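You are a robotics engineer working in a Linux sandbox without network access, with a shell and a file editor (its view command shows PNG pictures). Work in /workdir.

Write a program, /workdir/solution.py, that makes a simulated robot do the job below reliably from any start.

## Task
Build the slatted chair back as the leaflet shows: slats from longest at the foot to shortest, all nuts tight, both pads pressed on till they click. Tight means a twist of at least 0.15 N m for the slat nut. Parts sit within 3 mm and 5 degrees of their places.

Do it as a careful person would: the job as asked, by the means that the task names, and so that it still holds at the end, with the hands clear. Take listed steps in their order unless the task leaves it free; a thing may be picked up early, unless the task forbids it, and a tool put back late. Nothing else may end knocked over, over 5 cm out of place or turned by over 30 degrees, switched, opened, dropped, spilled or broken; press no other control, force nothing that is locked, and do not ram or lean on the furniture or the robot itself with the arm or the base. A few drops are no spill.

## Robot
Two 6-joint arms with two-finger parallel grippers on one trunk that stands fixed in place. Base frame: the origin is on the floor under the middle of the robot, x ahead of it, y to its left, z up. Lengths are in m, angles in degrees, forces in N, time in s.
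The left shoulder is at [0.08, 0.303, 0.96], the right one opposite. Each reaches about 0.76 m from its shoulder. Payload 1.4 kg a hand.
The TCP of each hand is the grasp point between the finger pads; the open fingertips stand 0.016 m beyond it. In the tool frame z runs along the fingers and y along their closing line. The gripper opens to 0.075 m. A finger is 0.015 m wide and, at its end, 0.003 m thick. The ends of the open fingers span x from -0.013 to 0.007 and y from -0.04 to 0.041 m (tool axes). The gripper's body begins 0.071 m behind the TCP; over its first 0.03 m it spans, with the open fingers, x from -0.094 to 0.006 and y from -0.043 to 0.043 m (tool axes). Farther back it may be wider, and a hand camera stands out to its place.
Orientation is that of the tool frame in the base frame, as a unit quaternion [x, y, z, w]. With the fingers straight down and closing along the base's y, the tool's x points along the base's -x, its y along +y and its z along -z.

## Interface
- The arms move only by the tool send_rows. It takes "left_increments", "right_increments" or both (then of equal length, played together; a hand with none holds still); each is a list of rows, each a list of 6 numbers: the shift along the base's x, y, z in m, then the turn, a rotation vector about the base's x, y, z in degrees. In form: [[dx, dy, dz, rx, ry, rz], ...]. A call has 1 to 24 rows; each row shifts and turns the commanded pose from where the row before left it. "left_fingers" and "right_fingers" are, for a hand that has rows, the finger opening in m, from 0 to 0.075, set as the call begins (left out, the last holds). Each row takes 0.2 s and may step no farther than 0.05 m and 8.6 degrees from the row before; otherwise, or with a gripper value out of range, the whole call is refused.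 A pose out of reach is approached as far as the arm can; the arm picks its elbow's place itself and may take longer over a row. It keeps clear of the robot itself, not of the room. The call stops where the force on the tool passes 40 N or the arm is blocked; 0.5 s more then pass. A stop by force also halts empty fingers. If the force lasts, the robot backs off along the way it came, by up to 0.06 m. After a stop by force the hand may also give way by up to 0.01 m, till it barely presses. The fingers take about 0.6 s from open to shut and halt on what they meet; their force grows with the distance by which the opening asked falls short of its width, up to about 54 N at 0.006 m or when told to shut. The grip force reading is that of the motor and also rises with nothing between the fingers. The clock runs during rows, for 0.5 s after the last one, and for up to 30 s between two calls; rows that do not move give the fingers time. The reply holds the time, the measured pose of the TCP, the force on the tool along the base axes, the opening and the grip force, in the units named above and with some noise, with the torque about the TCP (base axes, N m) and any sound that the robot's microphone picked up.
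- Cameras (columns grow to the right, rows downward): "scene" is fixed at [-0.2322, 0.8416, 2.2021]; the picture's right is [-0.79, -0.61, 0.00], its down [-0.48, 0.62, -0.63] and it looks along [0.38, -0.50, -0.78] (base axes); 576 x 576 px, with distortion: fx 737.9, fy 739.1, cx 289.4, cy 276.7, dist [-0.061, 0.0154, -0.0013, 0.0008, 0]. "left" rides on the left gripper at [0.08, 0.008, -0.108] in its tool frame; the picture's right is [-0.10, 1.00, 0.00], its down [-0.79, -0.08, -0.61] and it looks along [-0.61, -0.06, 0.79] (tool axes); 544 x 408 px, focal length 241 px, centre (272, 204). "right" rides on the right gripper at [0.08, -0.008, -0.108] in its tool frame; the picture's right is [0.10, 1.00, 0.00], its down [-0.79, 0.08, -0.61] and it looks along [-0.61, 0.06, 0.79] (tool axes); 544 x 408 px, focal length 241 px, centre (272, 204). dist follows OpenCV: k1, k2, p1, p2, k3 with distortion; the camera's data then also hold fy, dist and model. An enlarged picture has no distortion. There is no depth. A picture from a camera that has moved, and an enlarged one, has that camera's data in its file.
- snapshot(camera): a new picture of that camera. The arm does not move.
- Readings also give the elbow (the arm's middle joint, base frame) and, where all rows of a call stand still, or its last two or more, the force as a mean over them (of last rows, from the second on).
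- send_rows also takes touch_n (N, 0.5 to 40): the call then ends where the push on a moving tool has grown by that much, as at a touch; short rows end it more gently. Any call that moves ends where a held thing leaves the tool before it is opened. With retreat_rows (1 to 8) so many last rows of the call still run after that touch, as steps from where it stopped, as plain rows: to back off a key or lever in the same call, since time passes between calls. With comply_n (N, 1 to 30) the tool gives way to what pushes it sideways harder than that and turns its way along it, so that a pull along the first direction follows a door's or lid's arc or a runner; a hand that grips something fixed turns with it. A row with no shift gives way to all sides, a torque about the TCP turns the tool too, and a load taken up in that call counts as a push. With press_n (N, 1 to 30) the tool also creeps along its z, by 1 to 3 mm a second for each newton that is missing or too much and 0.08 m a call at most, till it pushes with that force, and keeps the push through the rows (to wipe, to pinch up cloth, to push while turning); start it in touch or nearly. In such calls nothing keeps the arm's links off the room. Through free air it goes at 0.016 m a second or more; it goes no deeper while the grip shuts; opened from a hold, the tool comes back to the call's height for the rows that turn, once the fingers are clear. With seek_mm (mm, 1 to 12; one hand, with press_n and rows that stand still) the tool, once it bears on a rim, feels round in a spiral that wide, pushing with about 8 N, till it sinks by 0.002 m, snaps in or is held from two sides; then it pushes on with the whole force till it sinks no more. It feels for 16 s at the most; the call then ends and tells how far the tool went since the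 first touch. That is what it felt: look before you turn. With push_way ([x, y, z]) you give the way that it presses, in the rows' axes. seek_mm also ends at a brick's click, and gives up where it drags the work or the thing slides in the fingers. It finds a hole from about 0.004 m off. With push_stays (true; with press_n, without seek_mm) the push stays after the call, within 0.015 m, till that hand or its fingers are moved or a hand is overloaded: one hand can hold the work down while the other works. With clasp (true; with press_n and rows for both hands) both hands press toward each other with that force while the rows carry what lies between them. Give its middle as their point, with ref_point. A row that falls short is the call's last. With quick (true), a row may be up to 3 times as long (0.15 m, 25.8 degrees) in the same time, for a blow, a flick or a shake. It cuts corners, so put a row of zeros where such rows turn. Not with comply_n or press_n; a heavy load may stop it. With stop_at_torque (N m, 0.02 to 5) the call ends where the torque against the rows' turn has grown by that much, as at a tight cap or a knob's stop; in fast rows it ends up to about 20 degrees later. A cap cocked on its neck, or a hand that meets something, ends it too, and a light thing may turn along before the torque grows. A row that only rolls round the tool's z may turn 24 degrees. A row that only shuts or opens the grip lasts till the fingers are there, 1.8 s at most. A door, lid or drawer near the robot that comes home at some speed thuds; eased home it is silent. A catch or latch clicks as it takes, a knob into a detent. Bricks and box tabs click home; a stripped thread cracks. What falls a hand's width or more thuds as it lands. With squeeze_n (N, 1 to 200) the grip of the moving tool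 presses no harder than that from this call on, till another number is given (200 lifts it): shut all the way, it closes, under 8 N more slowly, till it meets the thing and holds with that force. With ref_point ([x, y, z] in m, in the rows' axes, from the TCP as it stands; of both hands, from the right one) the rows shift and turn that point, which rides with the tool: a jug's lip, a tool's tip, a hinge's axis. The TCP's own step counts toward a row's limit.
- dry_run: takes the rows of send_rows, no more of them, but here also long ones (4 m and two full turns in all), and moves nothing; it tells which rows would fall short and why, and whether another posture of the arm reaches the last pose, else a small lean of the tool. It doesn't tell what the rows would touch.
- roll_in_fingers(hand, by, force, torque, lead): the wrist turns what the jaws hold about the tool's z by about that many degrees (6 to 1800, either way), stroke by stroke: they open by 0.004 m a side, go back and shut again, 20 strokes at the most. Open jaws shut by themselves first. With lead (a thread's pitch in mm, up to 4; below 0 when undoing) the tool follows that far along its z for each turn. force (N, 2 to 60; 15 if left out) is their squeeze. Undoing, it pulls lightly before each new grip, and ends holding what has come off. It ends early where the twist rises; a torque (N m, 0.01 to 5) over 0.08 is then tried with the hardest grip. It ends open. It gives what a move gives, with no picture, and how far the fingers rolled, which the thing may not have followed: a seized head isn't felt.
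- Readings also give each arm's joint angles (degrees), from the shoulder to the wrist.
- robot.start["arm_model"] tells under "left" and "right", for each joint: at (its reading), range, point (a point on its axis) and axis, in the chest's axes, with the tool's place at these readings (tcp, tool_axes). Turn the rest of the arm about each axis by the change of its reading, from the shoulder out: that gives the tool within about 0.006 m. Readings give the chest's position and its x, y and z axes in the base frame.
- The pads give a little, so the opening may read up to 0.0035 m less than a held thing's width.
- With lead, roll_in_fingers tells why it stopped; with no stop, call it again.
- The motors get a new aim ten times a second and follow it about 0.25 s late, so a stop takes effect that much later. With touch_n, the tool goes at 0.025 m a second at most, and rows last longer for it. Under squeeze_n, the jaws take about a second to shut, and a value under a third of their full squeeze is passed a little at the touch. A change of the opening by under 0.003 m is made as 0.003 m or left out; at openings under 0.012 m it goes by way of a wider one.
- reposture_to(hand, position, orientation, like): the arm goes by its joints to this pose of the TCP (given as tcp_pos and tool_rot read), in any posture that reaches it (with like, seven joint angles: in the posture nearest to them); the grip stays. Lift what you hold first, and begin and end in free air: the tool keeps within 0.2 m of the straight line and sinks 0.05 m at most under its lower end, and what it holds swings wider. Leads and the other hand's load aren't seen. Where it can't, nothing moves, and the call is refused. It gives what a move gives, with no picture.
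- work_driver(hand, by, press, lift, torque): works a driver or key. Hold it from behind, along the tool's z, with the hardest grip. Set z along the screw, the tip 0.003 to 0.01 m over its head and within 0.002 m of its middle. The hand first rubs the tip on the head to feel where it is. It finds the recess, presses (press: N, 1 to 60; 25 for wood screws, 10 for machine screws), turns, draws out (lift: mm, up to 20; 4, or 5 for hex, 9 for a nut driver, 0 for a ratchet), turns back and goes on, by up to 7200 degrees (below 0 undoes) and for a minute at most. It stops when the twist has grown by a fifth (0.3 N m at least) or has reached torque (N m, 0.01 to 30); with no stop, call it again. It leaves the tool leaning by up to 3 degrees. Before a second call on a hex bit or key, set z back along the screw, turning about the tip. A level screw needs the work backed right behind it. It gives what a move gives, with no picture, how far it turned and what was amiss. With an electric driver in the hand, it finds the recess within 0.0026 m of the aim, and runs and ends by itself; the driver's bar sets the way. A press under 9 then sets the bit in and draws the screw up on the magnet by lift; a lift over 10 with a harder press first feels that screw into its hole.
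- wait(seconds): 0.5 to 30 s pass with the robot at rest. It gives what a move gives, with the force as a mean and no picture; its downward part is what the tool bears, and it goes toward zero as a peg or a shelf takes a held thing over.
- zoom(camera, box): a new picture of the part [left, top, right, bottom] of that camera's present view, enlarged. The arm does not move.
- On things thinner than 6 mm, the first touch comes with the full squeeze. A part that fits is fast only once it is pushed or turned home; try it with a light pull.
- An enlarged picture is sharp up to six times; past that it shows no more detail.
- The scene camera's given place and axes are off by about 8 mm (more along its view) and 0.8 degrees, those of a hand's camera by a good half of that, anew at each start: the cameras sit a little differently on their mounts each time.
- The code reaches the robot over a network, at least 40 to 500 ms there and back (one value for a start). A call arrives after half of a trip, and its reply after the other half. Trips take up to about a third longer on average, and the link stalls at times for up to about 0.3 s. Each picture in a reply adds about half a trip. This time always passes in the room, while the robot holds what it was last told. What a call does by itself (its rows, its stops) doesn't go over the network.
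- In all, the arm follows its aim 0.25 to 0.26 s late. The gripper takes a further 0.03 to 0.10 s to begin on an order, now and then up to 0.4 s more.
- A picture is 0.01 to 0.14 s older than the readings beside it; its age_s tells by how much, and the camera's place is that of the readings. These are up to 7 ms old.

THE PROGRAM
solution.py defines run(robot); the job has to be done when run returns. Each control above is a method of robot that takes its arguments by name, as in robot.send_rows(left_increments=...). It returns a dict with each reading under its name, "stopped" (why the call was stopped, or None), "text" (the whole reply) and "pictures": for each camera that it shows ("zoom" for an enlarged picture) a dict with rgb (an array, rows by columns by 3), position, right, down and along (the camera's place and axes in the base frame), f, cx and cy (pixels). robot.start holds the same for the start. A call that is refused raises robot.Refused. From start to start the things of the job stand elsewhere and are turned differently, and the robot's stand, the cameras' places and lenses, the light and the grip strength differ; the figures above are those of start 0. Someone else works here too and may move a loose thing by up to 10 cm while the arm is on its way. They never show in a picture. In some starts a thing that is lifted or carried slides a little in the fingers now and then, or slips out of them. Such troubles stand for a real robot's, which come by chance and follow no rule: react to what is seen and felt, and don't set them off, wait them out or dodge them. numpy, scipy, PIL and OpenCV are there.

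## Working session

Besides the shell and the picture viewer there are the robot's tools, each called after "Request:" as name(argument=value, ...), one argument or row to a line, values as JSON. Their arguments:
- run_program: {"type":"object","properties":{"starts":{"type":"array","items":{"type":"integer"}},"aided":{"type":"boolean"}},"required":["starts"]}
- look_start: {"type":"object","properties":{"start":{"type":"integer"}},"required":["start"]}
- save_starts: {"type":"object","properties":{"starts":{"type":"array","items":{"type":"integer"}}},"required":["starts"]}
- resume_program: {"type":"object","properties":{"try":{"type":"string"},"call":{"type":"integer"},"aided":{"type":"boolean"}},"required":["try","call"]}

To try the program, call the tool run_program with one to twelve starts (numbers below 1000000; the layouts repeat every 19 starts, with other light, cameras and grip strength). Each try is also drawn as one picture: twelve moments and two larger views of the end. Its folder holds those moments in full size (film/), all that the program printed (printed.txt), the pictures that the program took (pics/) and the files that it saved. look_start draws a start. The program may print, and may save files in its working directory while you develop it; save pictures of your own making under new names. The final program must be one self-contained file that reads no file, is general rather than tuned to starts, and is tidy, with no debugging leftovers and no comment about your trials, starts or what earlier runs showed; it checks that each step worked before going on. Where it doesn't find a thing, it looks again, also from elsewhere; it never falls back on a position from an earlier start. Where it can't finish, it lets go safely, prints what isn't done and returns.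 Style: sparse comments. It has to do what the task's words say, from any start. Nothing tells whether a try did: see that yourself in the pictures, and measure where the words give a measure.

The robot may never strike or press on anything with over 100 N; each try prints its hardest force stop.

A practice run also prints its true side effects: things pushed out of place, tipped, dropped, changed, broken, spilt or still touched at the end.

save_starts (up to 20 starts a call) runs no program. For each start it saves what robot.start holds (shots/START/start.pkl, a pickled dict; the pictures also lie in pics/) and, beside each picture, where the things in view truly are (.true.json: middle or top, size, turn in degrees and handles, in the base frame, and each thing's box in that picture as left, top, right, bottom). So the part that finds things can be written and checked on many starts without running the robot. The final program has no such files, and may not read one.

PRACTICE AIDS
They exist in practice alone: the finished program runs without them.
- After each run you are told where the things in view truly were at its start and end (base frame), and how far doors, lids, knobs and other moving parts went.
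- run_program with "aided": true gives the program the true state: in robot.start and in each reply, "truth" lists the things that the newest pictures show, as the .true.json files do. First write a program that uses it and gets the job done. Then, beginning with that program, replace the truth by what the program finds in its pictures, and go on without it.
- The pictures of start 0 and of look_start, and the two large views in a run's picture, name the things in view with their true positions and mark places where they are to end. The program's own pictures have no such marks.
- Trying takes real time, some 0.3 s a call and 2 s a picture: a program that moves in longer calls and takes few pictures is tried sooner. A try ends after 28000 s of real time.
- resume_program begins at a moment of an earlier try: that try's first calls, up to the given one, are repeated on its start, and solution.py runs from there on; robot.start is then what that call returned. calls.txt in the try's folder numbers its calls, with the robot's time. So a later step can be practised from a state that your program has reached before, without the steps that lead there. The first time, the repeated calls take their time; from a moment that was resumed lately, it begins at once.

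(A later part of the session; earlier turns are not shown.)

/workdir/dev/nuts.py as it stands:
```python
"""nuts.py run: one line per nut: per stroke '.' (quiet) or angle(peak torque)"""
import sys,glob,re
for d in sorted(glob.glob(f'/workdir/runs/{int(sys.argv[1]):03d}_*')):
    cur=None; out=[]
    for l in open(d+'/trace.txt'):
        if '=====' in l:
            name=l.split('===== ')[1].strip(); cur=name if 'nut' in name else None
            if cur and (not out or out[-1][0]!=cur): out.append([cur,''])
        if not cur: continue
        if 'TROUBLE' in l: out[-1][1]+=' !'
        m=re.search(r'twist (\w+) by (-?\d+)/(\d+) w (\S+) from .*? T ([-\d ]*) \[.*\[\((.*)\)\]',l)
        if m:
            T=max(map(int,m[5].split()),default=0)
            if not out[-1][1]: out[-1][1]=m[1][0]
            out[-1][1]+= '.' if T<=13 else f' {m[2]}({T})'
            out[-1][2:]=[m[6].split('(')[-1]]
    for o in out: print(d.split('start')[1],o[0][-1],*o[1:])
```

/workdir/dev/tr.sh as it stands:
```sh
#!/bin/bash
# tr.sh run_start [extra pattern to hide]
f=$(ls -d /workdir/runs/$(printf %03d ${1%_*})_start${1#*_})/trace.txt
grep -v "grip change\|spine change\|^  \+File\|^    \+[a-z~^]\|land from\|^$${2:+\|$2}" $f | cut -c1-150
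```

Request:
run_program(
  starts=[0,1,2,3,6,7,8,12,14,16,37,24],
  aided=true,
)

```text
start 0: the program ran to its end; ended at 1299 s after 673 calls; force stops 0; side effects: back nut0 is still touched; picture: runs/035_start0/film.png
truly, at the start (base frame, m): backrest spine middle [0.431, -0.107, 0.764], turned -90.0 degrees; rubber buffer middle [0.367, -0.435, 0.746], turned -90.0 degrees; extra long slat middle [0.431, 0.128, 0.778], turned -90.0 degrees; rubber buffer middle [0.357, -0.541, 0.746], turned -58.0 degrees; long slat middle [0.431, 0.338, 0.774], turned -90.0 degrees; rubber buffer middle [0.431, -0.474, 0.755], turned -90.0 degrees; medium slat middle [0.431, 0.268, 0.772], turned -90.0 degrees; rubber buffer middle [0.35, -0.339, 0.746], turned 82.0 degrees; short slat middle [0.431, 0.198, 0.769], turned -90.0 degrees; slat nut middle [0.494, -0.346, 0.762], turned -90.0 degrees; slat nut middle [0.494, -0.41, 0.762], turned -90.0 degrees; slat nut middle [0.494, -0.474, 0.762], turned -90.0 degrees; slat nut middle [0.494, -0.538, 0.762], turned -90.0 degrees; lumbar pad middle [0.568, -0.382, 0.763], turned 0.0 degrees; lumbar pad middle [0.568, -0.502, 0.763], turned 0.0 degrees; slat board middle [0.431, 0.233, 0.753], turned -90.0 degrees
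truly, at the end (base frame, m): backrest spine middle [0.269, -0.002, 0.764], turned -79.0 degrees; rubber buffer middle [0.282, -0.072, 0.762], turned -82.0 degrees; extra long slat middle [0.251, 0.09, 0.791], turned -153.0 degrees; rubber buffer middle [0.253, 0.085, 0.762], turned 101.0 degrees; long slat middle [0.268, 0.007, 0.781], turned -79.0 degrees; rubber buffer middle [0.297, -0.15, 0.762], turned -79.0 degrees; medium slat middle [0.282, -0.072, 0.779], turned 102.0 degrees; short slat middle [0.297, -0.15, 0.776], turned -79.0 degrees; slat nut middle [0.252, -0.583, 0.86], turned -98.0 degrees; slat nut middle [0.41, 0.007, 0.747], turned 94.0 degrees; slat nut middle [0.494, -0.474, 0.762], turned -90.0 degrees; slat nut middle [0.349, -0.498, 0.747], turned -134.0 degrees; lumbar pad middle [0.568, -0.382, 0.763], turned 0.0 degrees; lumbar pad middle [0.568, -0.502, 0.763], turned 0.0 degrees; buffer board middle [0.506, -0.441, 0.751], turned -90.0 degrees; slat board middle [0.412, 0.286, 0.753], turned -104.0 degrees
Trying again: the spine is not where it was.
Trying again: the spine is not where it was.
Trying again: the spine is not where it was.
Trying again: the spine is not where it was.
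Trying again: the nut does not sit on its seat.
Trying again: the spine is not where it was.
Trying again: the spine is not to be seen.
FAILED Trouble('it went wrong too often')

start 1: the program ran to its end; ended at 2403 s after 1745 calls; force stops 0; side effects: none; picture: runs/035_start1/film.png
truly, at the start (base frame, m): backrest spine middle [0.325, 0.001, 0.764], turned -92.0 degrees; rubber buffer middle [0.233, -0.436, 0.746], turned -80.0 degrees; extra long slat middle [0.325, 0.234, 0.778], turned -90.0 degrees; rubber buffer middle [0.239, -0.327, 0.746], turned 45.0 degrees; long slat middle [0.325, 0.444, 0.774], turned -90.0 degrees; rubber buffer middle [0.34, -0.405, 0.755], turned -128.0 degrees; medium slat middle [0.325, 0.374, 0.772], turned -90.0 degrees; rubber buffer middle [0.227, -0.218, 0.746], turned 89.0 degrees; short slat middle [0.325, 0.304, 0.769], turned -90.0 degrees; slat nut middle [0.388, -0.24, 0.762], turned -90.0 degrees; slat nut middle [0.388, -0.304, 0.762], turned -90.0 degrees; slat nut middle [0.388, -0.368, 0.762], turned -90.0 degrees; slat nut middle [0.38, -0.458, 0.756], turned -121.0 degrees; lumbar pad middle [0.462, -0.276, 0.763], turned 0.0 degrees; lumbar pad middle [0.462, -0.396, 0.763], turned 0.0 degrees; buffer board middle [0.4, -0.336, 0.751], turned -90.0 degrees
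truly, at the end (base frame, m): backrest spine middle [0.322, -0.001, 0.764], turned -89.0 degrees; extra long slat middle [0.321, 0.088, 0.785], turned -90.0 degrees; rubber buffer middle [0.323, -0.072, 0.762], turned 91.0 degrees; long slat middle [0.323, 0.008, 0.781], turned -89.0 degrees; rubber buffer middle [0.323, 0.008, 0.762], turned -89.0 degrees; medium slat middle [0.323, -0.072, 0.779], turned -90.0 degrees; rubber buffer middle [0.324, -0.152, 0.762], turned 91.0 degrees; short slat middle [0.324, -0.152, 0.776], turned -90.0 degrees; slat nut middle [0.322, 0.008, 0.783], turned -43.0 degrees; slat nut middle [0.324, -0.152, 0.783], turned -43.0 degrees; slat nut middle [0.323, -0.072, 0.783], turned -44.0 degrees; slat nut middle [0.321, 0.088, 0.783], turned -44.0 degrees; lumbar pad middle [0.396, 0.088, 0.803], turned -88.0 degrees; lumbar pad middle [0.246, 0.088, 0.803], turned 89.0 degrees; slat board middle [0.324, 0.339, 0.753], turned -90.0 degrees; buffer board middle [0.399, -0.336, 0.751], turned -90.0 degrees
Trying again: the pad does not go on.
Trying again: the pad does not go on.

start 2: the program ran to its end; ended at 2996 s after 2028 calls; force stops 0; side effects: none; picture: runs/035_start2/film.png
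truly, at the start (base frame, m): backrest spine middle [0.466, 0.069, 0.764], turned -90.0 degrees; rubber buffer middle [0.381, -0.166, 0.746], turned 170.0 degrees; extra long slat middle [0.466, 0.304, 0.778], turned -90.0 degrees; rubber buffer middle [0.379, -0.327, 0.746], turned -31.0 degrees; long slat middle [0.466, 0.514, 0.774], turned -90.0 degrees; rubber buffer middle [0.437, -0.223, 0.755], turned -124.0 degrees; medium slat middle [0.466, 0.444, 0.772], turned -90.0 degrees; rubber buffer middle [0.466, -0.361, 0.755], turned -90.0 degrees; short slat middle [0.466, 0.374, 0.769], turned -90.0 degrees; slat nut middle [0.529, -0.169, 0.762], turned -90.0 degrees; slat nut middle [0.529, -0.233, 0.762], turned -90.0 degrees; slat nut middle [0.529, -0.297, 0.762], turned -90.0 degrees; slat nut middle [0.506, -0.401, 0.749], turned 179.0 degrees; lumbar pad middle [0.615, -0.197, 0.763], turned 27.0 degrees; lumbar pad middle [0.603, -0.325, 0.763], turned 0.0 degrees; slat board middle [0.466, 0.409, 0.753], turned -90.0 degrees
truly, at the end (base frame, m): backrest spine middle [0.339, 0.062, 0.764], turned -90.0 degrees; rubber buffer middle [0.34, -0.009, 0.762], turned -90.0 degrees; extra long slat middle [0.339, 0.151, 0.785], turned -90.0 degrees; long slat middle [0.339, 0.071, 0.781], turned -90.0 degrees; rubber buffer middle [0.34, -0.089, 0.762], turned -92.0 degrees; medium slat middle [0.339, -0.009, 0.779], turned -90.0 degrees; rubber buffer middle [0.339, 0.07, 0.762], turned -90.0 degrees; short slat middle [0.34, -0.089, 0.776], turned -92.0 degrees; slat nut middle [0.34, -0.089, 0.783], turned -90.0 degrees; slat nut middle [0.339, 0.071, 0.783], turned -90.0 degrees; slat nut middle [0.339, 0.151, 0.783], turned -44.0 degrees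; slat nut middle [0.34, -0.009, 0.783], turned -42.0 degrees; lumbar pad middle [0.414, 0.151, 0.803], turned 90.0 degrees; lumbar pad middle [0.264, 0.15, 0.803], turned 90.0 degrees; slat board middle [0.466, 0.409, 0.753], turned -90.0 degrees
Trying again: the right hand does not reach.
Trying again: the buffer does not go on.
Trying again: the left arm was stopped on its way.
Trying again: the fingers did not close on the nut.
Trying again: the nut does not sit on its seat.
Trying again: the right arm was stopped on its way.

start 3: the program ran to its end; ended at 947 s after 567 calls; force stops 0; side effects: back slat3 is still touched; picture: runs/035_start3/film.png
truly, at the start (base frame, m): backrest spine middle [0.466, -0.072, 0.764], turned -90.0 degrees; rubber buffer middle [0.371, -0.496, 0.746], turned 73.0 degrees; extra long slat middle [0.466, 0.163, 0.778], turned -90.0 degrees; rubber buffer middle [0.367, -0.345, 0.746], turned 179.0 degrees; long slat middle [0.466, 0.373, 0.774], turned -90.0 degrees; rubber buffer middle [0.395, -0.429, 0.746], turned 131.0 degrees; medium slat middle [0.466, 0.303, 0.772], turned -90.0 degrees; rubber buffer middle [0.466, -0.503, 0.755], turned -90.0 degrees; short slat middle [0.466, 0.233, 0.769], turned -90.0 degrees; slat nut middle [0.529, -0.311, 0.762], turned -90.0 degrees; slat nut middle [0.529, -0.375, 0.762], turned -90.0 degrees; slat nut middle [0.529, -0.439, 0.762], turned -90.0 degrees; slat nut middle [0.529, -0.503, 0.762], turned -90.0 degrees; lumbar pad middle [0.603, -0.347, 0.763], turned 0.0 degrees; lumbar pad middle [0.603, -0.467, 0.763], turned 0.0 degrees; slat board middle [0.466, 0.268, 0.753], turned -90.0 degrees
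truly, at the end (base frame, m): backrest spine middle [0.331, -0.07, 0.764], turned -91.0 degrees; rubber buffer middle [0.329, -0.222, 0.762], turned 89.0 degrees; extra long slat middle [0.331, 0.019, 0.785], turned -90.0 degrees; rubber buffer middle [0.329, -0.142, 0.762], turned -91.0 degrees; long slat middle [0.33, -0.062, 0.781], turned -90.0 degrees; medium slat middle [0.474, 0.269, 0.766], turned -90.0 degrees; rubber buffer middle [0.331, -0.062, 0.762], turned -90.0 degrees; short slat middle [0.468, 0.232, 0.769], turned -91.0 degrees; slat nut middle [0.529, -0.311, 0.762], turned -90.0 degrees; slat nut middle [0.529, -0.375, 0.762], turned -90.0 degrees; slat nut middle [0.529, -0.439, 0.762], turned -90.0 degrees; slat nut middle [0.529, -0.503, 0.762], turned -90.0 degrees; lumbar pad middle [0.603, -0.347, 0.763], turned 0.0 degrees; lumbar pad middle [0.603, -0.467, 0.763], turned 0.0 degrees; slat board middle [0.467, 0.269, 0.753], turned -90.0 degrees; buffer board middle [0.541, -0.407, 0.751], turned -90.0 degrees
Trying again: the extra long slat slipped out of the left hand.
Trying again: the medium slat slipped out of the left hand.
Trying again: the fingers do not get down beside the medium slat.
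Trying again: the fingers do not get down beside the medium slat.
Trying again: the fingers do not get down beside the medium slat.
Trying again: the fingers do not get down beside the medium slat.
Trying again: the fingers do not get down beside the medium slat.
Trying again: the fingers do not get down beside the medium slat.
FAILED Trouble('it went wrong too often')

start 6: the program ran to its end; ended at 5684 s after 2324 calls; force stops 0; side effects: none; picture: runs/035_start6/film.png
truly, at the start (base frame, m): backrest spine middle [0.501, 0.034, 0.764], turned -90.0 degrees; rubber buffer middle [0.412, -0.188, 0.746], turned 66.0 degrees; extra long slat middle [0.501, 0.269, 0.778], turned -90.0 degrees; rubber buffer middle [0.404, -0.373, 0.746], turned 85.0 degrees; long slat middle [0.501, 0.479, 0.774], turned -90.0 degrees; rubber buffer middle [0.442, -0.312, 0.746], turned -38.0 degrees; medium slat middle [0.501, 0.409, 0.772], turned -90.0 degrees; rubber buffer middle [0.501, -0.397, 0.755], turned -90.0 degrees; short slat middle [0.501, 0.339, 0.769], turned -90.0 degrees; slat nut middle [0.564, -0.205, 0.762], turned -90.0 degrees; slat nut middle [0.564, -0.269, 0.762], turned -90.0 degrees; slat nut middle [0.564, -0.333, 0.762], turned -90.0 degrees; slat nut middle [0.564, -0.397, 0.762], turned -90.0 degrees; lumbar pad middle [0.638, -0.241, 0.763], turned 0.0 degrees; lumbar pad middle [0.638, -0.361, 0.763], turned 0.0 degrees; slat board middle [0.501, 0.374, 0.753], turned -90.0 degrees
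truly, at the end (base frame, m): backrest spine middle [0.355, 0.031, 0.764], turned -90.0 degrees; extra long slat middle [0.354, 0.12, 0.785], turned -92.0 degrees; long slat middle [0.355, 0.04, 0.781], turned -89.0 degrees; rubber buffer middle [0.354, 0.119, 0.762], turned 90.0 degrees; rubber buffer middle [0.355, 0.039, 0.762], turned -90.0 degrees; short slat middle [0.355, -0.12, 0.776], turned -90.0 degrees; slat nut middle [0.35, -0.006, 0.763], turned -171.0 degrees; slat nut middle [0.355, 0.04, 0.783], turned -44.0 degrees; slat nut middle [0.354, 0.12, 0.783], turned -44.0 degrees; lumbar pad middle [0.638, -0.24, 0.763], turned 0.0 degrees; lumbar pad middle [0.638, -0.361, 0.763], turned 0.0 degrees; slat board middle [0.501, 0.374, 0.753], turned -90.0 degrees; buffer board middle [0.576, -0.3, 0.751], turned -90.0 degrees
Trying again: the fingers did not close on the nut.
Trying again: the nut does not sit on its seat.
Trying again: the fingers did not close on the nut.
Trying again: the nut does not sit on its seat.
Trying again: no nut is to be seen within reach.
Trying again: no nut is to be seen within reach.
Trying again: no nut is to be seen within reach.
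Trying again: no nut is to be seen within reach.
Trying again: no nut is to be seen within reach.
Trying again: no nut is to be seen within reach.
Trying again: no nut is to be seen within reach.
FAILED Trouble('it went wrong too often')

start 7: the program ran to its end; ended at 2694 s after 1659 calls; force stops 0; side effects: back pad0 is still touched; picture: runs/035_start7/film.png
truly, at the start (base frame, m): backrest spine middle [0.358, 0.11, 0.764], turned -94.0 degrees; rubber buffer middle [0.36, -0.216, 0.755], turned -167.0 degrees; extra long slat middle [0.36, 0.34, 0.778], turned -90.0 degrees; rubber buffer middle [0.266, -0.237, 0.746], turned -170.0 degrees; long slat middle [0.36, 0.55, 0.774], turned -90.0 degrees; rubber buffer middle [0.3, -0.166, 0.746], turned 155.0 degrees; medium slat middle [0.36, 0.48, 0.772], turned -90.0 degrees; rubber buffer middle [0.36, -0.326, 0.755], turned -90.0 degrees; short slat middle [0.36, 0.41, 0.769], turned -90.0 degrees; slat nut middle [0.423, -0.134, 0.762], turned -90.0 degrees; slat nut middle [0.406, -0.185, 0.756], turned -141.0 degrees; slat nut middle [0.423, -0.262, 0.762], turned -90.0 degrees; slat nut middle [0.423, -0.326, 0.762], turned -90.0 degrees; lumbar pad middle [0.497, -0.17, 0.763], turned 0.0 degrees; lumbar pad middle [0.497, -0.29, 0.763], turned 0.0 degrees; buffer board middle [0.435, -0.23, 0.751], turned -90.0 degrees
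truly, at the end (base frame, m): backrest spine middle [0.354, 0.108, 0.764], turned -93.0 degrees; rubber buffer middle [0.351, 0.036, 0.762], turned -94.0 degrees; extra long slat middle [0.359, 0.196, 0.785], turned -90.0 degrees; rubber buffer middle [0.347, -0.044, 0.762], turned -93.0 degrees; long slat middle [0.355, 0.116, 0.781], turned -93.0 degrees; medium slat middle [0.351, 0.037, 0.779], turned -94.0 degrees; short slat middle [0.347, -0.044, 0.776], turned -93.0 degrees; slat nut middle [0.355, 0.116, 0.783], turned -49.0 degrees; slat nut middle [0.346, -0.044, 0.783], turned -92.0 degrees; slat nut middle [0.359, 0.196, 0.783], turned -46.0 degrees; slat nut middle [0.351, 0.036, 0.783], turned -44.0 degrees; lumbar pad middle [0.265, 0.167, 0.935], turned 93.0 degrees; lumbar pad middle [0.495, -0.288, 0.763], turned 0.0 degrees; slat board middle [0.36, 0.445, 0.753], turned -90.0 degrees; buffer board middle [0.433, -0.228, 0.751], turned -90.0 degrees; backrest leaflet middle [0.65, 0.105, 0.873], turned -90.0 degrees
Trying again: the fingers do not get down beside the nut.
Trying again: the fingers do not get down beside the nut.
Trying again: the fingers did not close on the nut.
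Trying again: the fingers did not close on the nut.
Trying again: the fingers did not close on the nut.
Trying again: the left hand does not reach.
Trying again: there is nowhere to put the pad down.
Trying again: there is nowhere to put the pad down.
Trying again: there is nowhere to put the pad down.
Trying again: there is nowhere to put the pad down.
Trying again: there is nowhere to put the pad down.
Trying again: there is nowhere to put the pad down.
FAILED Trouble('it went wrong too often')

start 8: the program ran to its end; ended at 2292 s after 1647 calls; force stops 0; side effects: none; picture: runs/035_start8/film.png
truly, at the start (base frame, m): backrest spine middle [0.466, -0.001, 0.764], turned -90.0 degrees; rubber buffer middle [0.384, -0.369, 0.746], turned -140.0 degrees; extra long slat middle [0.466, 0.234, 0.778], turned -90.0 degrees; rubber buffer middle [0.387, -0.224, 0.746], turned -52.0 degrees; long slat middle [0.466, 0.444, 0.774], turned -90.0 degrees; rubber buffer middle [0.367, -0.302, 0.746], turned 42.0 degrees; medium slat middle [0.466, 0.374, 0.772], turned -90.0 degrees; rubber buffer middle [0.405, -0.436, 0.746], turned 47.0 degrees; short slat middle [0.466, 0.304, 0.769], turned -90.0 degrees; slat nut middle [0.529, -0.24, 0.762], turned -90.0 degrees; slat nut middle [0.529, -0.304, 0.762], turned -90.0 degrees; slat nut middle [0.529, -0.368, 0.762], turned -90.0 degrees; slat nut middle [0.529, -0.432, 0.762], turned -90.0 degrees; lumbar pad middle [0.603, -0.276, 0.763], turned 0.0 degrees; lumbar pad middle [0.603, -0.396, 0.763], turned 0.0 degrees; slat board middle [0.466, 0.339, 0.753], turned -90.0 degrees
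truly, at the end (base frame, m): backrest spine middle [0.346, 0.014, 0.764], turned -86.0 degrees; rubber buffer middle [0.358, -0.136, 0.762], turned -86.0 degrees; extra long slat middle [0.339, 0.102, 0.785], turned -85.0 degrees; rubber buffer middle [0.345, 0.023, 0.762], turned -86.0 degrees; long slat middle [0.345, 0.023, 0.781], turned -83.0 degrees; medium slat middle [0.352, -0.057, 0.779], turned -86.0 degrees; rubber buffer middle [0.352, -0.057, 0.762], turned 94.0 degrees; short slat middle [0.358, -0.136, 0.776], turned -86.0 degrees; slat nut middle [0.358, -0.137, 0.783], turned -40.0 degrees; slat nut middle [0.345, 0.023, 0.783], turned -41.0 degrees; slat nut middle [0.351, -0.057, 0.783], turned -40.0 degrees; slat nut middle [0.339, 0.102, 0.783], turned -41.0 degrees; lumbar pad middle [0.414, 0.109, 0.803], turned -84.0 degrees; lumbar pad middle [0.265, 0.095, 0.803], turned -86.0 degrees; slat board middle [0.466, 0.339, 0.753], turned -90.0 degrees; buffer board middle [0.541, -0.335, 0.751], turned -90.0 degrees

start 12: the program ran to its end; ended at 1383 s after 971 calls; force stops 0; side effects: back nut0 is still touched; back nut2 is still touched; picture: runs/035_start12/film.png
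truly, at the start (base frame, m): backrest spine middle [0.395, -0.072, 0.764], turned -90.0 degrees; rubber buffer middle [0.312, -0.371, 0.746], turned 12.0 degrees; extra long slat middle [0.395, 0.163, 0.778], turned -90.0 degrees; rubber buffer middle [0.346, -0.312, 0.746], turned 100.0 degrees; long slat middle [0.395, 0.373, 0.774], turned -90.0 degrees; rubber buffer middle [0.352, -0.433, 0.752], turned 17.0 degrees; medium slat middle [0.395, 0.303, 0.772], turned -90.0 degrees; rubber buffer middle [0.395, -0.503, 0.755], turned -90.0 degrees; short slat middle [0.395, 0.233, 0.769], turned -90.0 degrees; slat nut middle [0.458, -0.311, 0.762], turned -90.0 degrees; slat nut middle [0.458, -0.375, 0.762], turned -90.0 degrees; slat nut middle [0.458, -0.439, 0.762], turned -90.0 degrees; slat nut middle [0.458, -0.503, 0.762], turned -90.0 degrees; lumbar pad middle [0.532, -0.347, 0.763], turned 0.0 degrees; lumbar pad middle [0.532, -0.467, 0.763], turned 0.0 degrees; slat board middle [0.395, 0.268, 0.753], turned -90.0 degrees
truly, at the end (base frame, m): backrest spine middle [0.35, -0.072, 0.764], turned -91.0 degrees; rubber buffer middle [0.349, -0.144, 0.762], turned 89.0 degrees; extra long slat middle [0.351, 0.016, 0.785], turned -93.0 degrees; rubber buffer middle [0.351, 0.016, 0.762], turned 89.0 degrees; long slat middle [0.35, -0.064, 0.781], turned -89.0 degrees; rubber buffer middle [0.348, -0.224, 0.762], turned 90.0 degrees; medium slat middle [0.349, -0.144, 0.779], turned -91.0 degrees; rubber buffer middle [0.35, -0.064, 0.762], turned -89.0 degrees; short slat middle [0.348, -0.223, 0.776], turned -91.0 degrees; slat nut middle [0.348, -0.051, 0.788], turned 179.0 degrees; slat nut middle [0.351, 0.016, 0.783], turned -46.0 degrees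; slat nut middle [0.353, -0.063, 0.806], turned 0.0 degrees; slat nut middle [0.357, -0.024, 0.763], turned -140.0 degrees; lumbar pad middle [0.534, -0.345, 0.763], turned 0.0 degrees; backrest leaflet middle [0.686, -0.071, 0.873], turned -90.0 degrees; slat board middle [0.395, 0.268, 0.753], turned -90.0 degrees
Trying again: the fingers did not close on the nut.
Trying again: the nut does not sit on its seat.
Trying again: the fingers did not close on the nut.
Trying again: the nut does not sit on its seat.
Trying again: the nut does not go on.
Trying again: the nut does not go on.
Trying again: the nut does not go on.
FAILED Trouble('it went wrong too often')

start 14: the program ran to its end; ended at 2276 s after 1709 calls; force stops 0; side effects: none; picture: runs/035_start14/film.png
truly, at the start (base frame, m): backrest spine middle [0.428, 0.103, 0.764], turned -88.0 degrees; rubber buffer middle [0.373, -0.228, 0.746], turned 125.0 degrees; extra long slat middle [0.431, 0.34, 0.778], turned -90.0 degrees; rubber buffer middle [0.419, -0.187, 0.755], turned -44.0 degrees; long slat middle [0.431, 0.55, 0.774], turned -90.0 degrees; rubber buffer middle [0.373, -0.132, 0.746], turned -49.0 degrees; medium slat middle [0.431, 0.48, 0.772], turned -90.0 degrees; rubber buffer middle [0.349, -0.322, 0.746], turned 16.0 degrees; short slat middle [0.431, 0.41, 0.769], turned -90.0 degrees; slat nut middle [0.494, -0.134, 0.762], turned -90.0 degrees; slat nut middle [0.494, -0.198, 0.762], turned -90.0 degrees; slat nut middle [0.494, -0.262, 0.762], turned -90.0 degrees; slat nut middle [0.494, -0.326, 0.762], turned -90.0 degrees; lumbar pad middle [0.588, -0.138, 0.763], turned -138.0 degrees; lumbar pad middle [0.568, -0.29, 0.763], turned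 0.0 degrees; buffer board middle [0.506, -0.23, 0.751], turned -90.0 degrees
truly, at the end (base frame, m): backrest spine middle [0.342, 0.102, 0.764], turned -87.0 degrees; rubber buffer middle [0.349, -0.05, 0.762], turned 92.0 degrees; extra long slat middle [0.338, 0.19, 0.785], turned -87.0 degrees; rubber buffer middle [0.345, 0.031, 0.762], turned -86.0 degrees; long slat middle [0.341, 0.11, 0.781], turned -87.0 degrees; rubber buffer middle [0.342, 0.11, 0.762], turned -87.0 degrees; medium slat middle [0.345, 0.031, 0.779], turned -86.0 degrees; short slat middle [0.349, -0.049, 0.776], turned -88.0 degrees; slat nut middle [0.349, -0.049, 0.783], turned -42.0 degrees; slat nut middle [0.345, 0.03, 0.783], turned -42.0 degrees; slat nut middle [0.337, 0.19, 0.783], turned -42.0 degrees; slat nut middle [0.341, 0.11, 0.783], turned 52.0 degrees; lumbar pad middle [0.413, 0.194, 0.803], turned -87.0 degrees; lumbar pad middle [0.263, 0.186, 0.803], turned -85.0 degrees; slat board middle [0.431, 0.445, 0.753], turned -90.0 degrees
Trying again: the right hand does not reach.
Trying again: the left arm was stopped on its way.
Trying again: the right hand does not reach.

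start 16: the program ran to its end; ended at 2670 s after 1752 calls; force stops 0; side effects: none; picture: runs/035_start16/film.png
truly, at the start (base frame, m): backrest spine middle [0.466, 0.069, 0.764], turned -90.0 degrees; rubber buffer middle [0.368, -0.223, 0.746], turned -120.0 degrees; extra long slat middle [0.466, 0.304, 0.778], turned -90.0 degrees; rubber buffer middle [0.384, -0.315, 0.746], turned 93.0 degrees; long slat middle [0.466, 0.514, 0.774], turned -90.0 degrees; rubber buffer middle [0.477, -0.196, 0.755], turned 38.0 degrees; medium slat middle [0.466, 0.444, 0.772], turned -90.0 degrees; rubber buffer middle [0.446, -0.346, 0.755], turned 52.0 degrees; short slat middle [0.466, 0.374, 0.769], turned -90.0 degrees; slat nut middle [0.529, -0.169, 0.762], turned -90.0 degrees; slat nut middle [0.529, -0.233, 0.762], turned -90.0 degrees; slat nut middle [0.529, -0.297, 0.762], turned -90.0 degrees; slat nut middle [0.529, -0.361, 0.762], turned -90.0 degrees; lumbar pad middle [0.603, -0.205, 0.763], turned 0.0 degrees; lumbar pad middle [0.603, -0.325, 0.763], turned 0.0 degrees; slat board middle [0.466, 0.409, 0.753], turned -90.0 degrees
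truly, at the end (base frame, m): backrest spine middle [0.338, 0.06, 0.764], turned -95.0 degrees; rubber buffer middle [0.339, 0.068, 0.762], turned -94.0 degrees; extra long slat middle [0.347, 0.148, 0.785], turned -95.0 degrees; long slat middle [0.34, 0.068, 0.781], turned -95.0 degrees; rubber buffer middle [0.325, -0.091, 0.762], turned 88.0 degrees; medium slat middle [0.332, -0.011, 0.779], turned -96.0 degrees; rubber buffer middle [0.332, -0.012, 0.762], turned 84.0 degrees; short slat middle [0.325, -0.091, 0.776], turned -93.0 degrees; slat nut middle [0.346, 0.148, 0.783], turned -138.0 degrees; slat nut middle [0.332, -0.012, 0.783], turned -51.0 degrees; slat nut middle [0.339, 0.068, 0.783], turned -46.0 degrees; slat nut middle [0.325, -0.091, 0.783], turned 42.0 degrees; lumbar pad middle [0.422, 0.141, 0.803], turned -95.0 degrees; lumbar pad middle [0.272, 0.155, 0.803], turned 85.0 degrees; slat board middle [0.466, 0.409, 0.753], turned -90.0 degrees
Trying again: the fingers did not close on the nut.
Trying again: the nut does not sit on its seat.
Trying again: the left arm was stopped on its way.
Trying again: the left arm was stopped on its way.

start 37: the program ran to its end; ended at 2175 s after 1554 calls; force stops 0; side effects: none; picture: runs/035_start37/film.png
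truly, at the start (base frame, m): backrest spine middle [0.466, -0.001, 0.764], turned -90.0 degrees; rubber buffer middle [0.366, -0.258, 0.746], turned 112.0 degrees; extra long slat middle [0.466, 0.234, 0.778], turned -90.0 degrees; rubber buffer middle [0.449, -0.279, 0.755], turned 180.0 degrees; long slat middle [0.466, 0.444, 0.774], turned -90.0 degrees; rubber buffer middle [0.385, -0.365, 0.746], turned 61.0 degrees; medium slat middle [0.466, 0.374, 0.772], turned -90.0 degrees; rubber buffer middle [0.46, -0.393, 0.755], turned 135.0 degrees; short slat middle [0.466, 0.304, 0.769], turned -90.0 degrees; slat nut middle [0.529, -0.24, 0.762], turned -90.0 degrees; slat nut middle [0.529, -0.304, 0.762], turned -90.0 degrees; slat nut middle [0.515, -0.358, 0.757], turned 72.0 degrees; slat nut middle [0.485, -0.455, 0.756], turned 89.0 degrees; lumbar pad middle [0.603, -0.276, 0.763], turned 0.0 degrees; lumbar pad middle [0.603, -0.396, 0.763], turned 0.0 degrees; slat board middle [0.466, 0.339, 0.753], turned -90.0 degrees
truly, at the end (base frame, m): backrest spine middle [0.346, 0.0, 0.764], turned -90.0 degrees; extra long slat middle [0.347, 0.088, 0.785], turned -89.0 degrees; rubber buffer middle [0.344, -0.152, 0.762], turned 89.0 degrees; long slat middle [0.346, 0.008, 0.781], turned -88.0 degrees; rubber buffer middle [0.346, 0.008, 0.762], turned 90.0 degrees; medium slat middle [0.345, -0.072, 0.779], turned -91.0 degrees; rubber buffer middle [0.346, -0.072, 0.762], turned -91.0 degrees; short slat middle [0.345, -0.151, 0.776], turned -90.0 degrees; slat nut middle [0.347, 0.088, 0.783], turned -46.0 degrees; slat nut middle [0.345, -0.152, 0.783], turned -41.0 degrees; slat nut middle [0.345, -0.072, 0.783], turned 138.0 degrees;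 slat nut middle [0.346, 0.008, 0.783], turned 134.0 degrees; lumbar pad middle [0.422, 0.09, 0.803], turned -87.0 degrees; lumbar pad middle [0.272, 0.087, 0.803], turned -90.0 degrees; slat board middle [0.466, 0.338, 0.753], turned -90.0 degrees; buffer board middle [0.541, -0.336, 0.751], turned -90.0 degrees

start 24: the program ran to its end; ended at 2440 s after 1768 calls; force stops 0; side effects: none; picture: runs/035_start24/film.png
truly, at the start (base frame, m): backrest spine middle [0.464, 0.07, 0.764], turned -94.0 degrees; rubber buffer middle [0.388, -0.152, 0.746], turned -86.0 degrees; extra long slat middle [0.466, 0.304, 0.778], turned -90.0 degrees; rubber buffer middle [0.466, -0.233, 0.755], turned -90.0 degrees; long slat middle [0.466, 0.514, 0.774], turned -90.0 degrees; rubber buffer middle [0.478, -0.33, 0.755], turned 88.0 degrees; medium slat middle [0.466, 0.444, 0.772], turned -90.0 degrees; rubber buffer middle [0.367, -0.216, 0.746], turned -134.0 degrees; short slat middle [0.466, 0.374, 0.769], turned -90.0 degrees; slat nut middle [0.529, -0.169, 0.762], turned -90.0 degrees; slat nut middle [0.529, -0.233, 0.762], turned -90.0 degrees; slat nut middle [0.529, -0.297, 0.762], turned -90.0 degrees; slat nut middle [0.529, -0.361, 0.762], turned -90.0 degrees; lumbar pad middle [0.603, -0.205, 0.763], turned 0.0 degrees; lumbar pad middle [0.603, -0.325, 0.763], turned 0.0 degrees; slat board middle [0.466, 0.409, 0.753], turned -90.0 degrees
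truly, at the end (base frame, m): backrest spine middle [0.324, 0.047, 0.764], turned -96.0 degrees; extra long slat middle [0.334, 0.135, 0.785], turned -98.0 degrees; rubber buffer middle [0.316, -0.024, 0.762], turned -96.0 degrees; long slat middle [0.325, 0.056, 0.781], turned -96.0 degrees; medium slat middle [0.316, -0.024, 0.779], turned -96.0 degrees; rubber buffer middle [0.307, -0.104, 0.762], turned -98.0 degrees; short slat middle [0.307, -0.103, 0.776], turned -98.0 degrees; slat nut middle [0.325, 0.055, 0.783], turned -93.0 degrees; slat nut middle [0.334, 0.135, 0.783], turned -50.0 degrees; slat nut middle [0.316, -0.024, 0.783], turned -52.0 degrees; slat nut middle [0.307, -0.104, 0.783], turned -50.0 degrees; lumbar pad middle [0.408, 0.124, 0.803], turned 82.0 degrees; lumbar pad middle [0.26, 0.145, 0.803], turned -98.0 degrees; slat board middle [0.466, 0.409, 0.753], turned -90.0 degrees
Trying again: the left arm was stopped on its way.
Trying again: the pad does not go on.
```

```bash
cd /workdir; python3 dev/nuts.py 35 | cut -c1-100; python3 dev/stuck.py 35; for s in 12 6; do echo "--- $s"; dev/tr.sh 35_$s | grep -B16 -A8 -m1 "did not close on the nut" | cut -c1-150; done
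```

```text
0 1 r 224(29) ! ! ! ! ! ! ! ! ! 0.784, 137.0
1 1 r........... 93(31) 13(49) 0.783, -45.0
1 2 r.......... 188(56) 8(52) 0.783, -45.0
1 3 r.......... 89(40) 0(55) 0.783, -45.0
1 4 r......... 170(32) 0(46) 0.783, -44.0
12 1 r.......... 120(35) 16(54) 0.783, -46.0
12 2 r. ! !. ! ! ! ! ! 0.796, 96.0
14 1 l......... 159(50) ! 24(51) 24(52) 0.783, -44.0
14 2  !......... 140(31) 5(31) 0.783, 50.0
14 3 r.......... 184(40) 5(36) 0.783, -43.0
14 4 r......... 221(24) 6(32) 4(43) 0.783, -42.0
16 1 l. ! !......... 150(31) ! 17(37) 17(36) 0.783, -135.0
16 2 r.......... 185(31) 5(31) 0.783, -42.0
16 3 r.......... 99(54) 8(41) 0.783, -51.0
16 4 l......... 213(14) 97(35) ! 5(48) 1(46) 0.783, 40.0
2 1 l......... 150(34) ! 18(37) 20(55) 0.783, -45.0
2 2 r. ! !.......... 56(49) 10(33) 0.783, -91.0
2 3 r.. 223(16)...... 177(31) 5(32) 0.783, -43.0
2 4 r...... 222(17).. 131(55) 1(48) 0.783, -90.0
24 1 l......... 164(32) 1(33) 0.783, -47.0
24 2 r.......... 141(32) 10(32) 0.783, -90.0
24 3 r......... 189(31) 12(52) 0.783, -52.0
24 4 r 221(14)........ 136(33) 1(35) 0.783, -50.0
37 1 l......... 190(33) 13(36) 0.783, -45.0
37 2 r.......... 57(31) 5(41) 0.783, 135.0
37 3 r......... 221(31) 1(31) 0.783, 138.0
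37 4 r......... 161(32) 1(32) 0.783, -41.0
6 1 l......... 156(44) 21(37) 0.783, -45.0
6 2 r.......... 184(43) 5(33) 0.783, -45.0
6 3 r. ! !.. ! !.......... 121(33) 5(32) 0.763, -171.0
6 4  ! ! ! ! ! ! !
7 1 l......... 165(33) 5(32) 0.783, -45.0
7 2  !......... 216(33) 24(44) 0.783, -49.0
7 3  !.......... 181(31) 5(32) 0.783, -44.0
7 4  ! ! !......... 221(29) 8(47) 4(50) 0.783, -92.0
8 1 l......... 155(59) 17(39) 0.783, -47.0
8 2 r.......... 55(59) 5(40) 0.783, -47.0
8 3 r......... 176(58) 1(44) 0.783, -46.0
8 4 r......... 167(59) 1(31) 0.783, -46.0
buffer tries [ 2 31 11  4  0  1  0  0  1  0  1] stuck: landed/motor/sight/lateral median [-1.2 -1.2 -1.1  0.8] sd [1.  0.6 0.7 0.9] motor-sight [-0.4 -0.2 -0.1 -0.   0.1]
slat tries [ 0 44  1  1] stuck: landed/motor/sight/lateral median [0.5 0.2 0.9 1.7] sd [0.7 0.3 0.7 0.1] motor-sight [-0.7 -0.5 -0.2  0.3  0.6]
nut tries [ 2 36  6  3  0  0  0  1] stuck: landed/motor/sight/lateral median [ 0.6 -1.  -0.6  1.8] sd [3.1 3.7 3.6 1.6] motor-sight [-0.8 -0.6 -0.1  0.3  0.9]
pad tries [1 5 5 1 1 2 1 1 0 1] stuck: landed/motor/sight/lateral median [1.8 1.4 3.9 1.9] sd [2.1 1.4 1.8 2.1] motor-sight [-3.4 -3.1 -2.  -1.1 -0.4]
--- 12
 749 1082.6 landed    [ 1.   -0.41  1.74 -0.77 -0.01  0.04] pulses 2 [-1.05  0.7   0.15]
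 750 1084.4 grasp right miss [ 0.96 -0.29  1.65 -0.73 -0.    0.04] width 25.0
 753 1086.4 insert right
 756 1091.8 sight: part at [-0.43  4.79 19.65  1.34 -0.75]
 759 1097.8 pushed: miss [ 0.22  0.52 -0.53  0.25 -0.06 -0.11] force [0.03 0.26 0.97]
 761 1097.8 sight: part at [ 0.33 -0.33  4.27  1.39 -0.  ]
 767 1105.8 landed    [-0.63 -0.53 -4.1  -0.41  0.71 -0.14] pulses 5 [-1.6  -0.87  0.45]
 768 1107.8 pushed: miss [ 0.82  0.29  2.94 -0.11  0.11 -0.1 ] force [1.44 2.04 1.89]
 770 1107.8 sight: part at [ 0.08  0.35 -7.02  0.57  0.45]
 775 1114.9 recognise nut 0.79 n 312 [329.44 -63.35 788.41] yaw -91.2 slope 0.2 moved [-0.02 -0.05  1.09  0.13 -0.17 -0.76]
 775 1114.9 sits True [ 0.54 -0.02  6.42  0.13 -0.17 -0.76]
 780 1126.7 pushed: miss [-0.73 -1.31 -2.44 -0.24  0.37  0.19] force [-0.19 -0.1   1.09]
 781 1128.3 landed    [-0.41 -1.02 -1.21 -0.15  0.27  0.17] pulses 0 [ 0.46  0.18 -0.84]
 795 1140.4 twist right by 222/224 w 23.4 from [ 0.5  0.2 -1.1] T 1 4 2 2 3 1 3 0 0 2 1 1 7 [1. 0. 2.] [(0.764, -91.0), (0.796, 95.0)]
 798 1147.7 pushed: miss [-1.93 -1.23 -1.12 -0.29  0.53 -0.37] force [-0.06 -0.53  1.01]
 802 1152.2 landed    [ 0.01 -0.18  0.03 -0.49 -0.33 -0.09] pulses 3 [-0.36 -0.99 -0.02]
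 803 1154.8 TROUBLE in tighten : the fingers did not close on the nut
 803 1154.8 recover
 806 1159.2 ===== nut 2
 810 1166.8 recognise nut none at [329.95 -64.21 787.45] yaw -90.6 slope 0.1 best 0.55
 813 1171.3 recognise nut none at [330.18 -64.75 786.19] yaw -90.8 slope 0.2 best 0.49
 817 1178.4 recognise nut none at [330.09 -63.77 787.4 ] yaw -90.4 slope 0.2 best 0.46
 817 1178.4 sits False [ 0.53 -0.03  6.42  0.13 -0.17 -0.76]
 817 1178.4 TROUBLE in mount : the nut does not sit on its seat
 817 1178.4 recover
--- 6
 964 1518.3 pushed: miss [ 1.11 -2.89 -0.19  0.21 -0.28  0.01] force [ 0.12 -0.05  1.12]
 967 1522.1 landed    [-0.26 -0.36  0.21  0.98  0.03  0.16] pulses 2 [-2.18 -0.56  0.58]
 968 1524.1 grasp right miss [-0.66 -0.45 -0.48  0.98  0.14  0.14] width 25.2
 971 1526.2 insert right
 974 1531.6 sight: part at [-2.64  1.15 16.11  0.2   0.2 ]
 977 1538.3 pushed: miss [ 0.37 -0.72 -0.16  0.01 -0.16  0.02] force [0.08 0.13 0.83]
 979 1538.3 sight: part at [ 2.03 -1.44  4.67  1.76 -0.1 ]
 984 1546.4 landed    [-0.3  -0.13 -2.24  0.64  0.97  0.37] pulses 4 [-0.53 -0.14  0.98]
 985 1548.5 pushed: miss [ 0.33 -0.62  1.57  0.61  0.62 -0.03] force [-0.12  0.27  4.76]
 987 1548.5 sight: part at [ 0.02  0.19 -6.96  0.92  1.56]
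 992 1556.6 recognise nut 0.76 n 308 [333.4  -37.5  788.97] yaw -90.9 slope 0.3 moved [ 0.11 -0.1   1.27  0.52 -0.11 -0.78]
 992 1556.6 sits True [ 0.7  -0.02  6.56  0.52 -0.11 -0.78]
 997 1569.6 pushed: miss [ 0.89 -1.22 -0.95 -0.06  0.16 -0.21] force [-0.21  0.04  0.79]
1000 1573.5 landed    [-1.02 -0.52 -0.11  0.24  0.69 -0.13] pulses 2 [ 0.75  1.18 -1.06]
1014 1587.8 twist right by 222/224 w 23.5 from [-0.2  0.3  1.3] T 1 3 1 1 4 0 0 0 1 1 2 4 2 [1. 1. 3.] [(0.764, -90.0), (0.796, 98.0)]
1017 1595.5 pushed: miss [-0.05 -0.38 -0.22 -0.22  0.18  0.08] force [-0.02  0.08  0.98]
1018 1598.2 TROUBLE in tighten : the fingers did not close on the nut
1018 1598.2 recover
1021 1603.1 ===== nut 3
1025 1610.8 recognise nut none at [333.26 -37.53 787.7 ] yaw -90.2 slope 0.3 best 0.48
1028 1615.9 recognise nut none at [334.38 -37.14 785.21] yaw -90.3 slope 0.3 best 0.49
1032 1623.6 recognise nut none at [333.52 -37.8  787.83] yaw -90.0 slope 0.3 best 0.43
1032 1623.6 sits False [ 0.72 -0.05  6.56  0.52 -0.11 -0.78]
1032 1623.6 TROUBLE in mount : the nut does not sit on its seat
1032 1623.6 recover
```

```bash
cd /workdir; grep -h "twist" runs/035_*/trace.txt | grep -E " (3|4|5)[0-9] \[" | sed -E 's/.*twist (.).* by ([0-9]+).* T ([^[]*)\[.*/\1 \2: \3/' | awk 'NF>7' | cut -c1-80 | head -34; echo; dev/tr.sh 35_0 | sed -n '/===== nut 1/,$p' | cut -c1-170 | head -40
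```

```text
r 93: 5 3 6 5 10 31 
r 188: 4 11 2 4 3 0 7 5 6 19 26 27 30 56 
r 89: 5 4 8 15 26 29 22 13 7 9 30 28 40 
r 170: 4 6 5 4 5 0 7 4 13 32 
r 120: 2 -1 8 6 5 9 27 29 35 
l 159: 3 1 2 4 4 2 2 4 27 29 50 
l 24: 24 14 10 6 8 27 51 
l 24: 21 19 14 6 3 27 52 
l 140: 6 9 5 5 3 5 8 21 28 31 
r 184: 3 7 2 2 4 10 3 3 3 27 28 29 40 
l 150: 4 3 5 2 -1 8 3 13 31 
r 185: 6 1 3 4 5 5 6 4 0 16 20 26 31 
r 99: 3 2 7 4 14 -5 19 19 26 29 30 54 
l 97: 4 7 4 5 9 30 35 
l 150: 7 3 2 4 3 4 3 9 34 
l 20: 22 14 8 -2 28 55 
r 177: 7 5 5 6 2 0 3 3 7 21 31 
r 131: 2 3 3 4 4 2 14 21 27 30 28 55 
l 164: 6 7 3 7 7 6 1 5 23 29 29 32 
r 141: 5 3 7 7 4 5 0 20 26 32 
r 189: 3 5 4 5 1 2 5 7 1 15 25 26 29 31 
r 136: 3 3 0 5 8 3 9 29 33 
l 190: 3 7 3 6 5 2 5 1 4 11 33 
r 221: 5 4 0 1 6 3 4 4 4 6 4 18 26 31 
r 161: 2 7 4 4 6 3 5 4 24 29 32 
l 156: 3 3 3 8 3 3 4 13 27 44 
l 21: 21 16 13 2 17 37 
r 184: 8 7 7 4 2 4 6 9 20 13 10 0 23 25 28 29 43 
l 121: 2 3 2 3 3 3 25 28 33 
l 165: 5 5 3 2 4 5 3 23 30 28 17 12 5 7 25 33 
l 216: 8 4 3 8 5 1 3 3 6 7 6 29 33 
l 24: 24 23 9 4 3 25 44 
r 181: 6 4 1 6 5 3 7 2 24 25 18 12 7 7 26 31 
l 155: 5 0 3 5 7 1 3 12 30 59 

 408  781.4 ===== nut 1
 410  786.8 look right [ 412.75 -439.2 ] from [ 287.63 -449.44  961.45] yaw -1.7 slope 21.2
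 411  786.8 recognise nut 0.81 n 332 [ 470.88 -542.88  758.11] yaw 43.7 slope 0.2 moved [-3.12  1.12  2.42 -0.17 -0.12 43.73]
 411  786.8 plan [ 470.88 -542.88  758.11] yaw 43.7 slope 0.2 cost 0.5 ('right', 'tool yaw 44 tilt 0 lean -0')
 414  792.6 recognise nut 0.79 n 314 [ 467.94 -541.91  759.65] yaw 44.0 slope 0.1 moved [-2.94  0.97  1.54  0.23  0.12  0.29]
 414  792.6 plan [ 467.94 -541.91  759.65] yaw 44.0 slope 0.1 cost 0.3 ('right', 'tool yaw 44 tilt 0 lean 0')
 416  798.5 pushed: miss [ 3.35 -1.56  6.01 -0.06 -0.36 -0.15] force [ 0.15 -0.07  0.91]
 417  800.6 landed    [ 4.77 -2.24  7.04 -0.11 -0.5  -0.14] pulses 0 [0.08 0.02 0.65]
 419  804.1 grasp right miss [ 0.74 -0.26 -4.84  0.51  0.8  -0.13] width 25.1
 422  806.6 put down right slope 0
 424  813.0 look right [ 350. -320.] from [ 255.36 -337.33  916.24] yaw -1.3 slope 22.2
 427  821.6 pushed: miss [1.13 0.74 6.44 0.02 0.22 0.04] force [0.29 0.74 4.88]
 429  825.8    at [ 320.9  -498.96]
 431  829.2 look right [ 320.9  -498.96] from [ 206.62 -498.14  965.48] yaw -1.5 slope 21.5
 432  829.2 recognise nut 0.74 n 344 [ 474.16 -414.59  756.96] yaw 44.5 slope 0.3 moved [-1.84 -0.59  1.27 -0.18 -0.24 44.54]
 432  829.2 plan [ 474.16 -414.59  756.96] yaw 44.5 slope 0.3 cost 0.5 ('right', 'tool yaw -0 tilt 0 lean -0')
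 435  839.3 recognise nut 0.78 n 314 [ 469.52 -415.    758.84] yaw 43.6 slope 0.2 moved [-4.64 -0.41  1.88 -0.03  0.11 -0.93]
 435  839.3 plan [ 469.52 -415.    758.84] yaw 43.6 slope 0.2 cost 0.0 ('right', 'tool yaw -1 tilt 0 lean -0')
 437  845.0 pushed: miss [ 3.34  0.56  3.32 -0.15 -0.44  0.23] force [ 0.24 -0.14  0.91]
 439  848.5 landed    [ 1.58 -0.36  4.56 -0.6   0.17  0.2 ] pulses 1 [-1.63  0.47  0.83]
 441  851.9 grasp right miss [-1.43  0.3  -3.15 -0.35  1.17  0.18] width 25.1
 444  854.2 insert right
 447  860.4 sight: part at [-3.76  1.   23.61  2.28  0.94]
 450  868.2 pushed: miss [ 1.62 -0.62  2.07  0.35 -0.31  0.03] force [-0.19 -0.25  0.67]
 452  868.2 sight: part at [ 3.08 -2.26  5.35  0.22 -1.34]
 457  877.2 landed    [-0.21 -0.27 -0.52  1.19  1.11 -0.7 ] pulses 4 [-0.6  -0.39  0.38]
 458  879.6 pushed: miss [ 0.21  0.54  6.47  0.93  0.55 -0.35] force [-0.41 -0.13  3.51]
 460  879.6 sight: part at [ 0.24  0.61 -2.41 -1.65  1.45]
 462  885.2 pushed: miss [ 1.18 -0.54  1.13  0.21 -0.19 -0.2 ] force [-1.13 -1.68  0.29]
 464  885.2 sight: part at [ 1.11 -0.44  4.85  0.28 -0.25]
 468  893.1 landed    [ 0.02  0.19  1.1   0.67  0.36 -0.76] pulses 3 [ 0.11 -0.47  1.74]
 469  895.4 pushed: miss [ 0.12  0.71  6.4   0.54  0.29 -0.22] force [-0.34  0.06  3.69]
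 471  895.4 sight: part at [ 0.34  1.13 -2.43  1.09 -0.78]
 473  901.1 pushed: miss [ 1.36 -0.47  0.87  0.27 -0.14 -0.  ] force [-1.31 -1.72  0.09]
 475  901.1 sight: part at [ 1.23 -0.76  4.77  0.35 -0.21]
 479  909.0 landed    [ 0.68  0.64  1.8   0.87  0.29 -0.35] pulses 3 [-0.71 -0.76  2.69]
 480  911.3 pushed: miss [ 0.94  2.17  7.69  0.76  0.18 -0.19] force [0.16 1.11 5.94]
 482  911.3 sight: part at [ 0.89  2.59 -0.67  1.7  -0.21]
 484  917.0 pushed: miss [ 1.36 -0.17  2.69  0.02 -0.27 -0.07] force [ 0.07 -0.19  0.85]
 486  917.0 sight: part at [ 1.68 -0.06  6.19  0.72  0.96]
```

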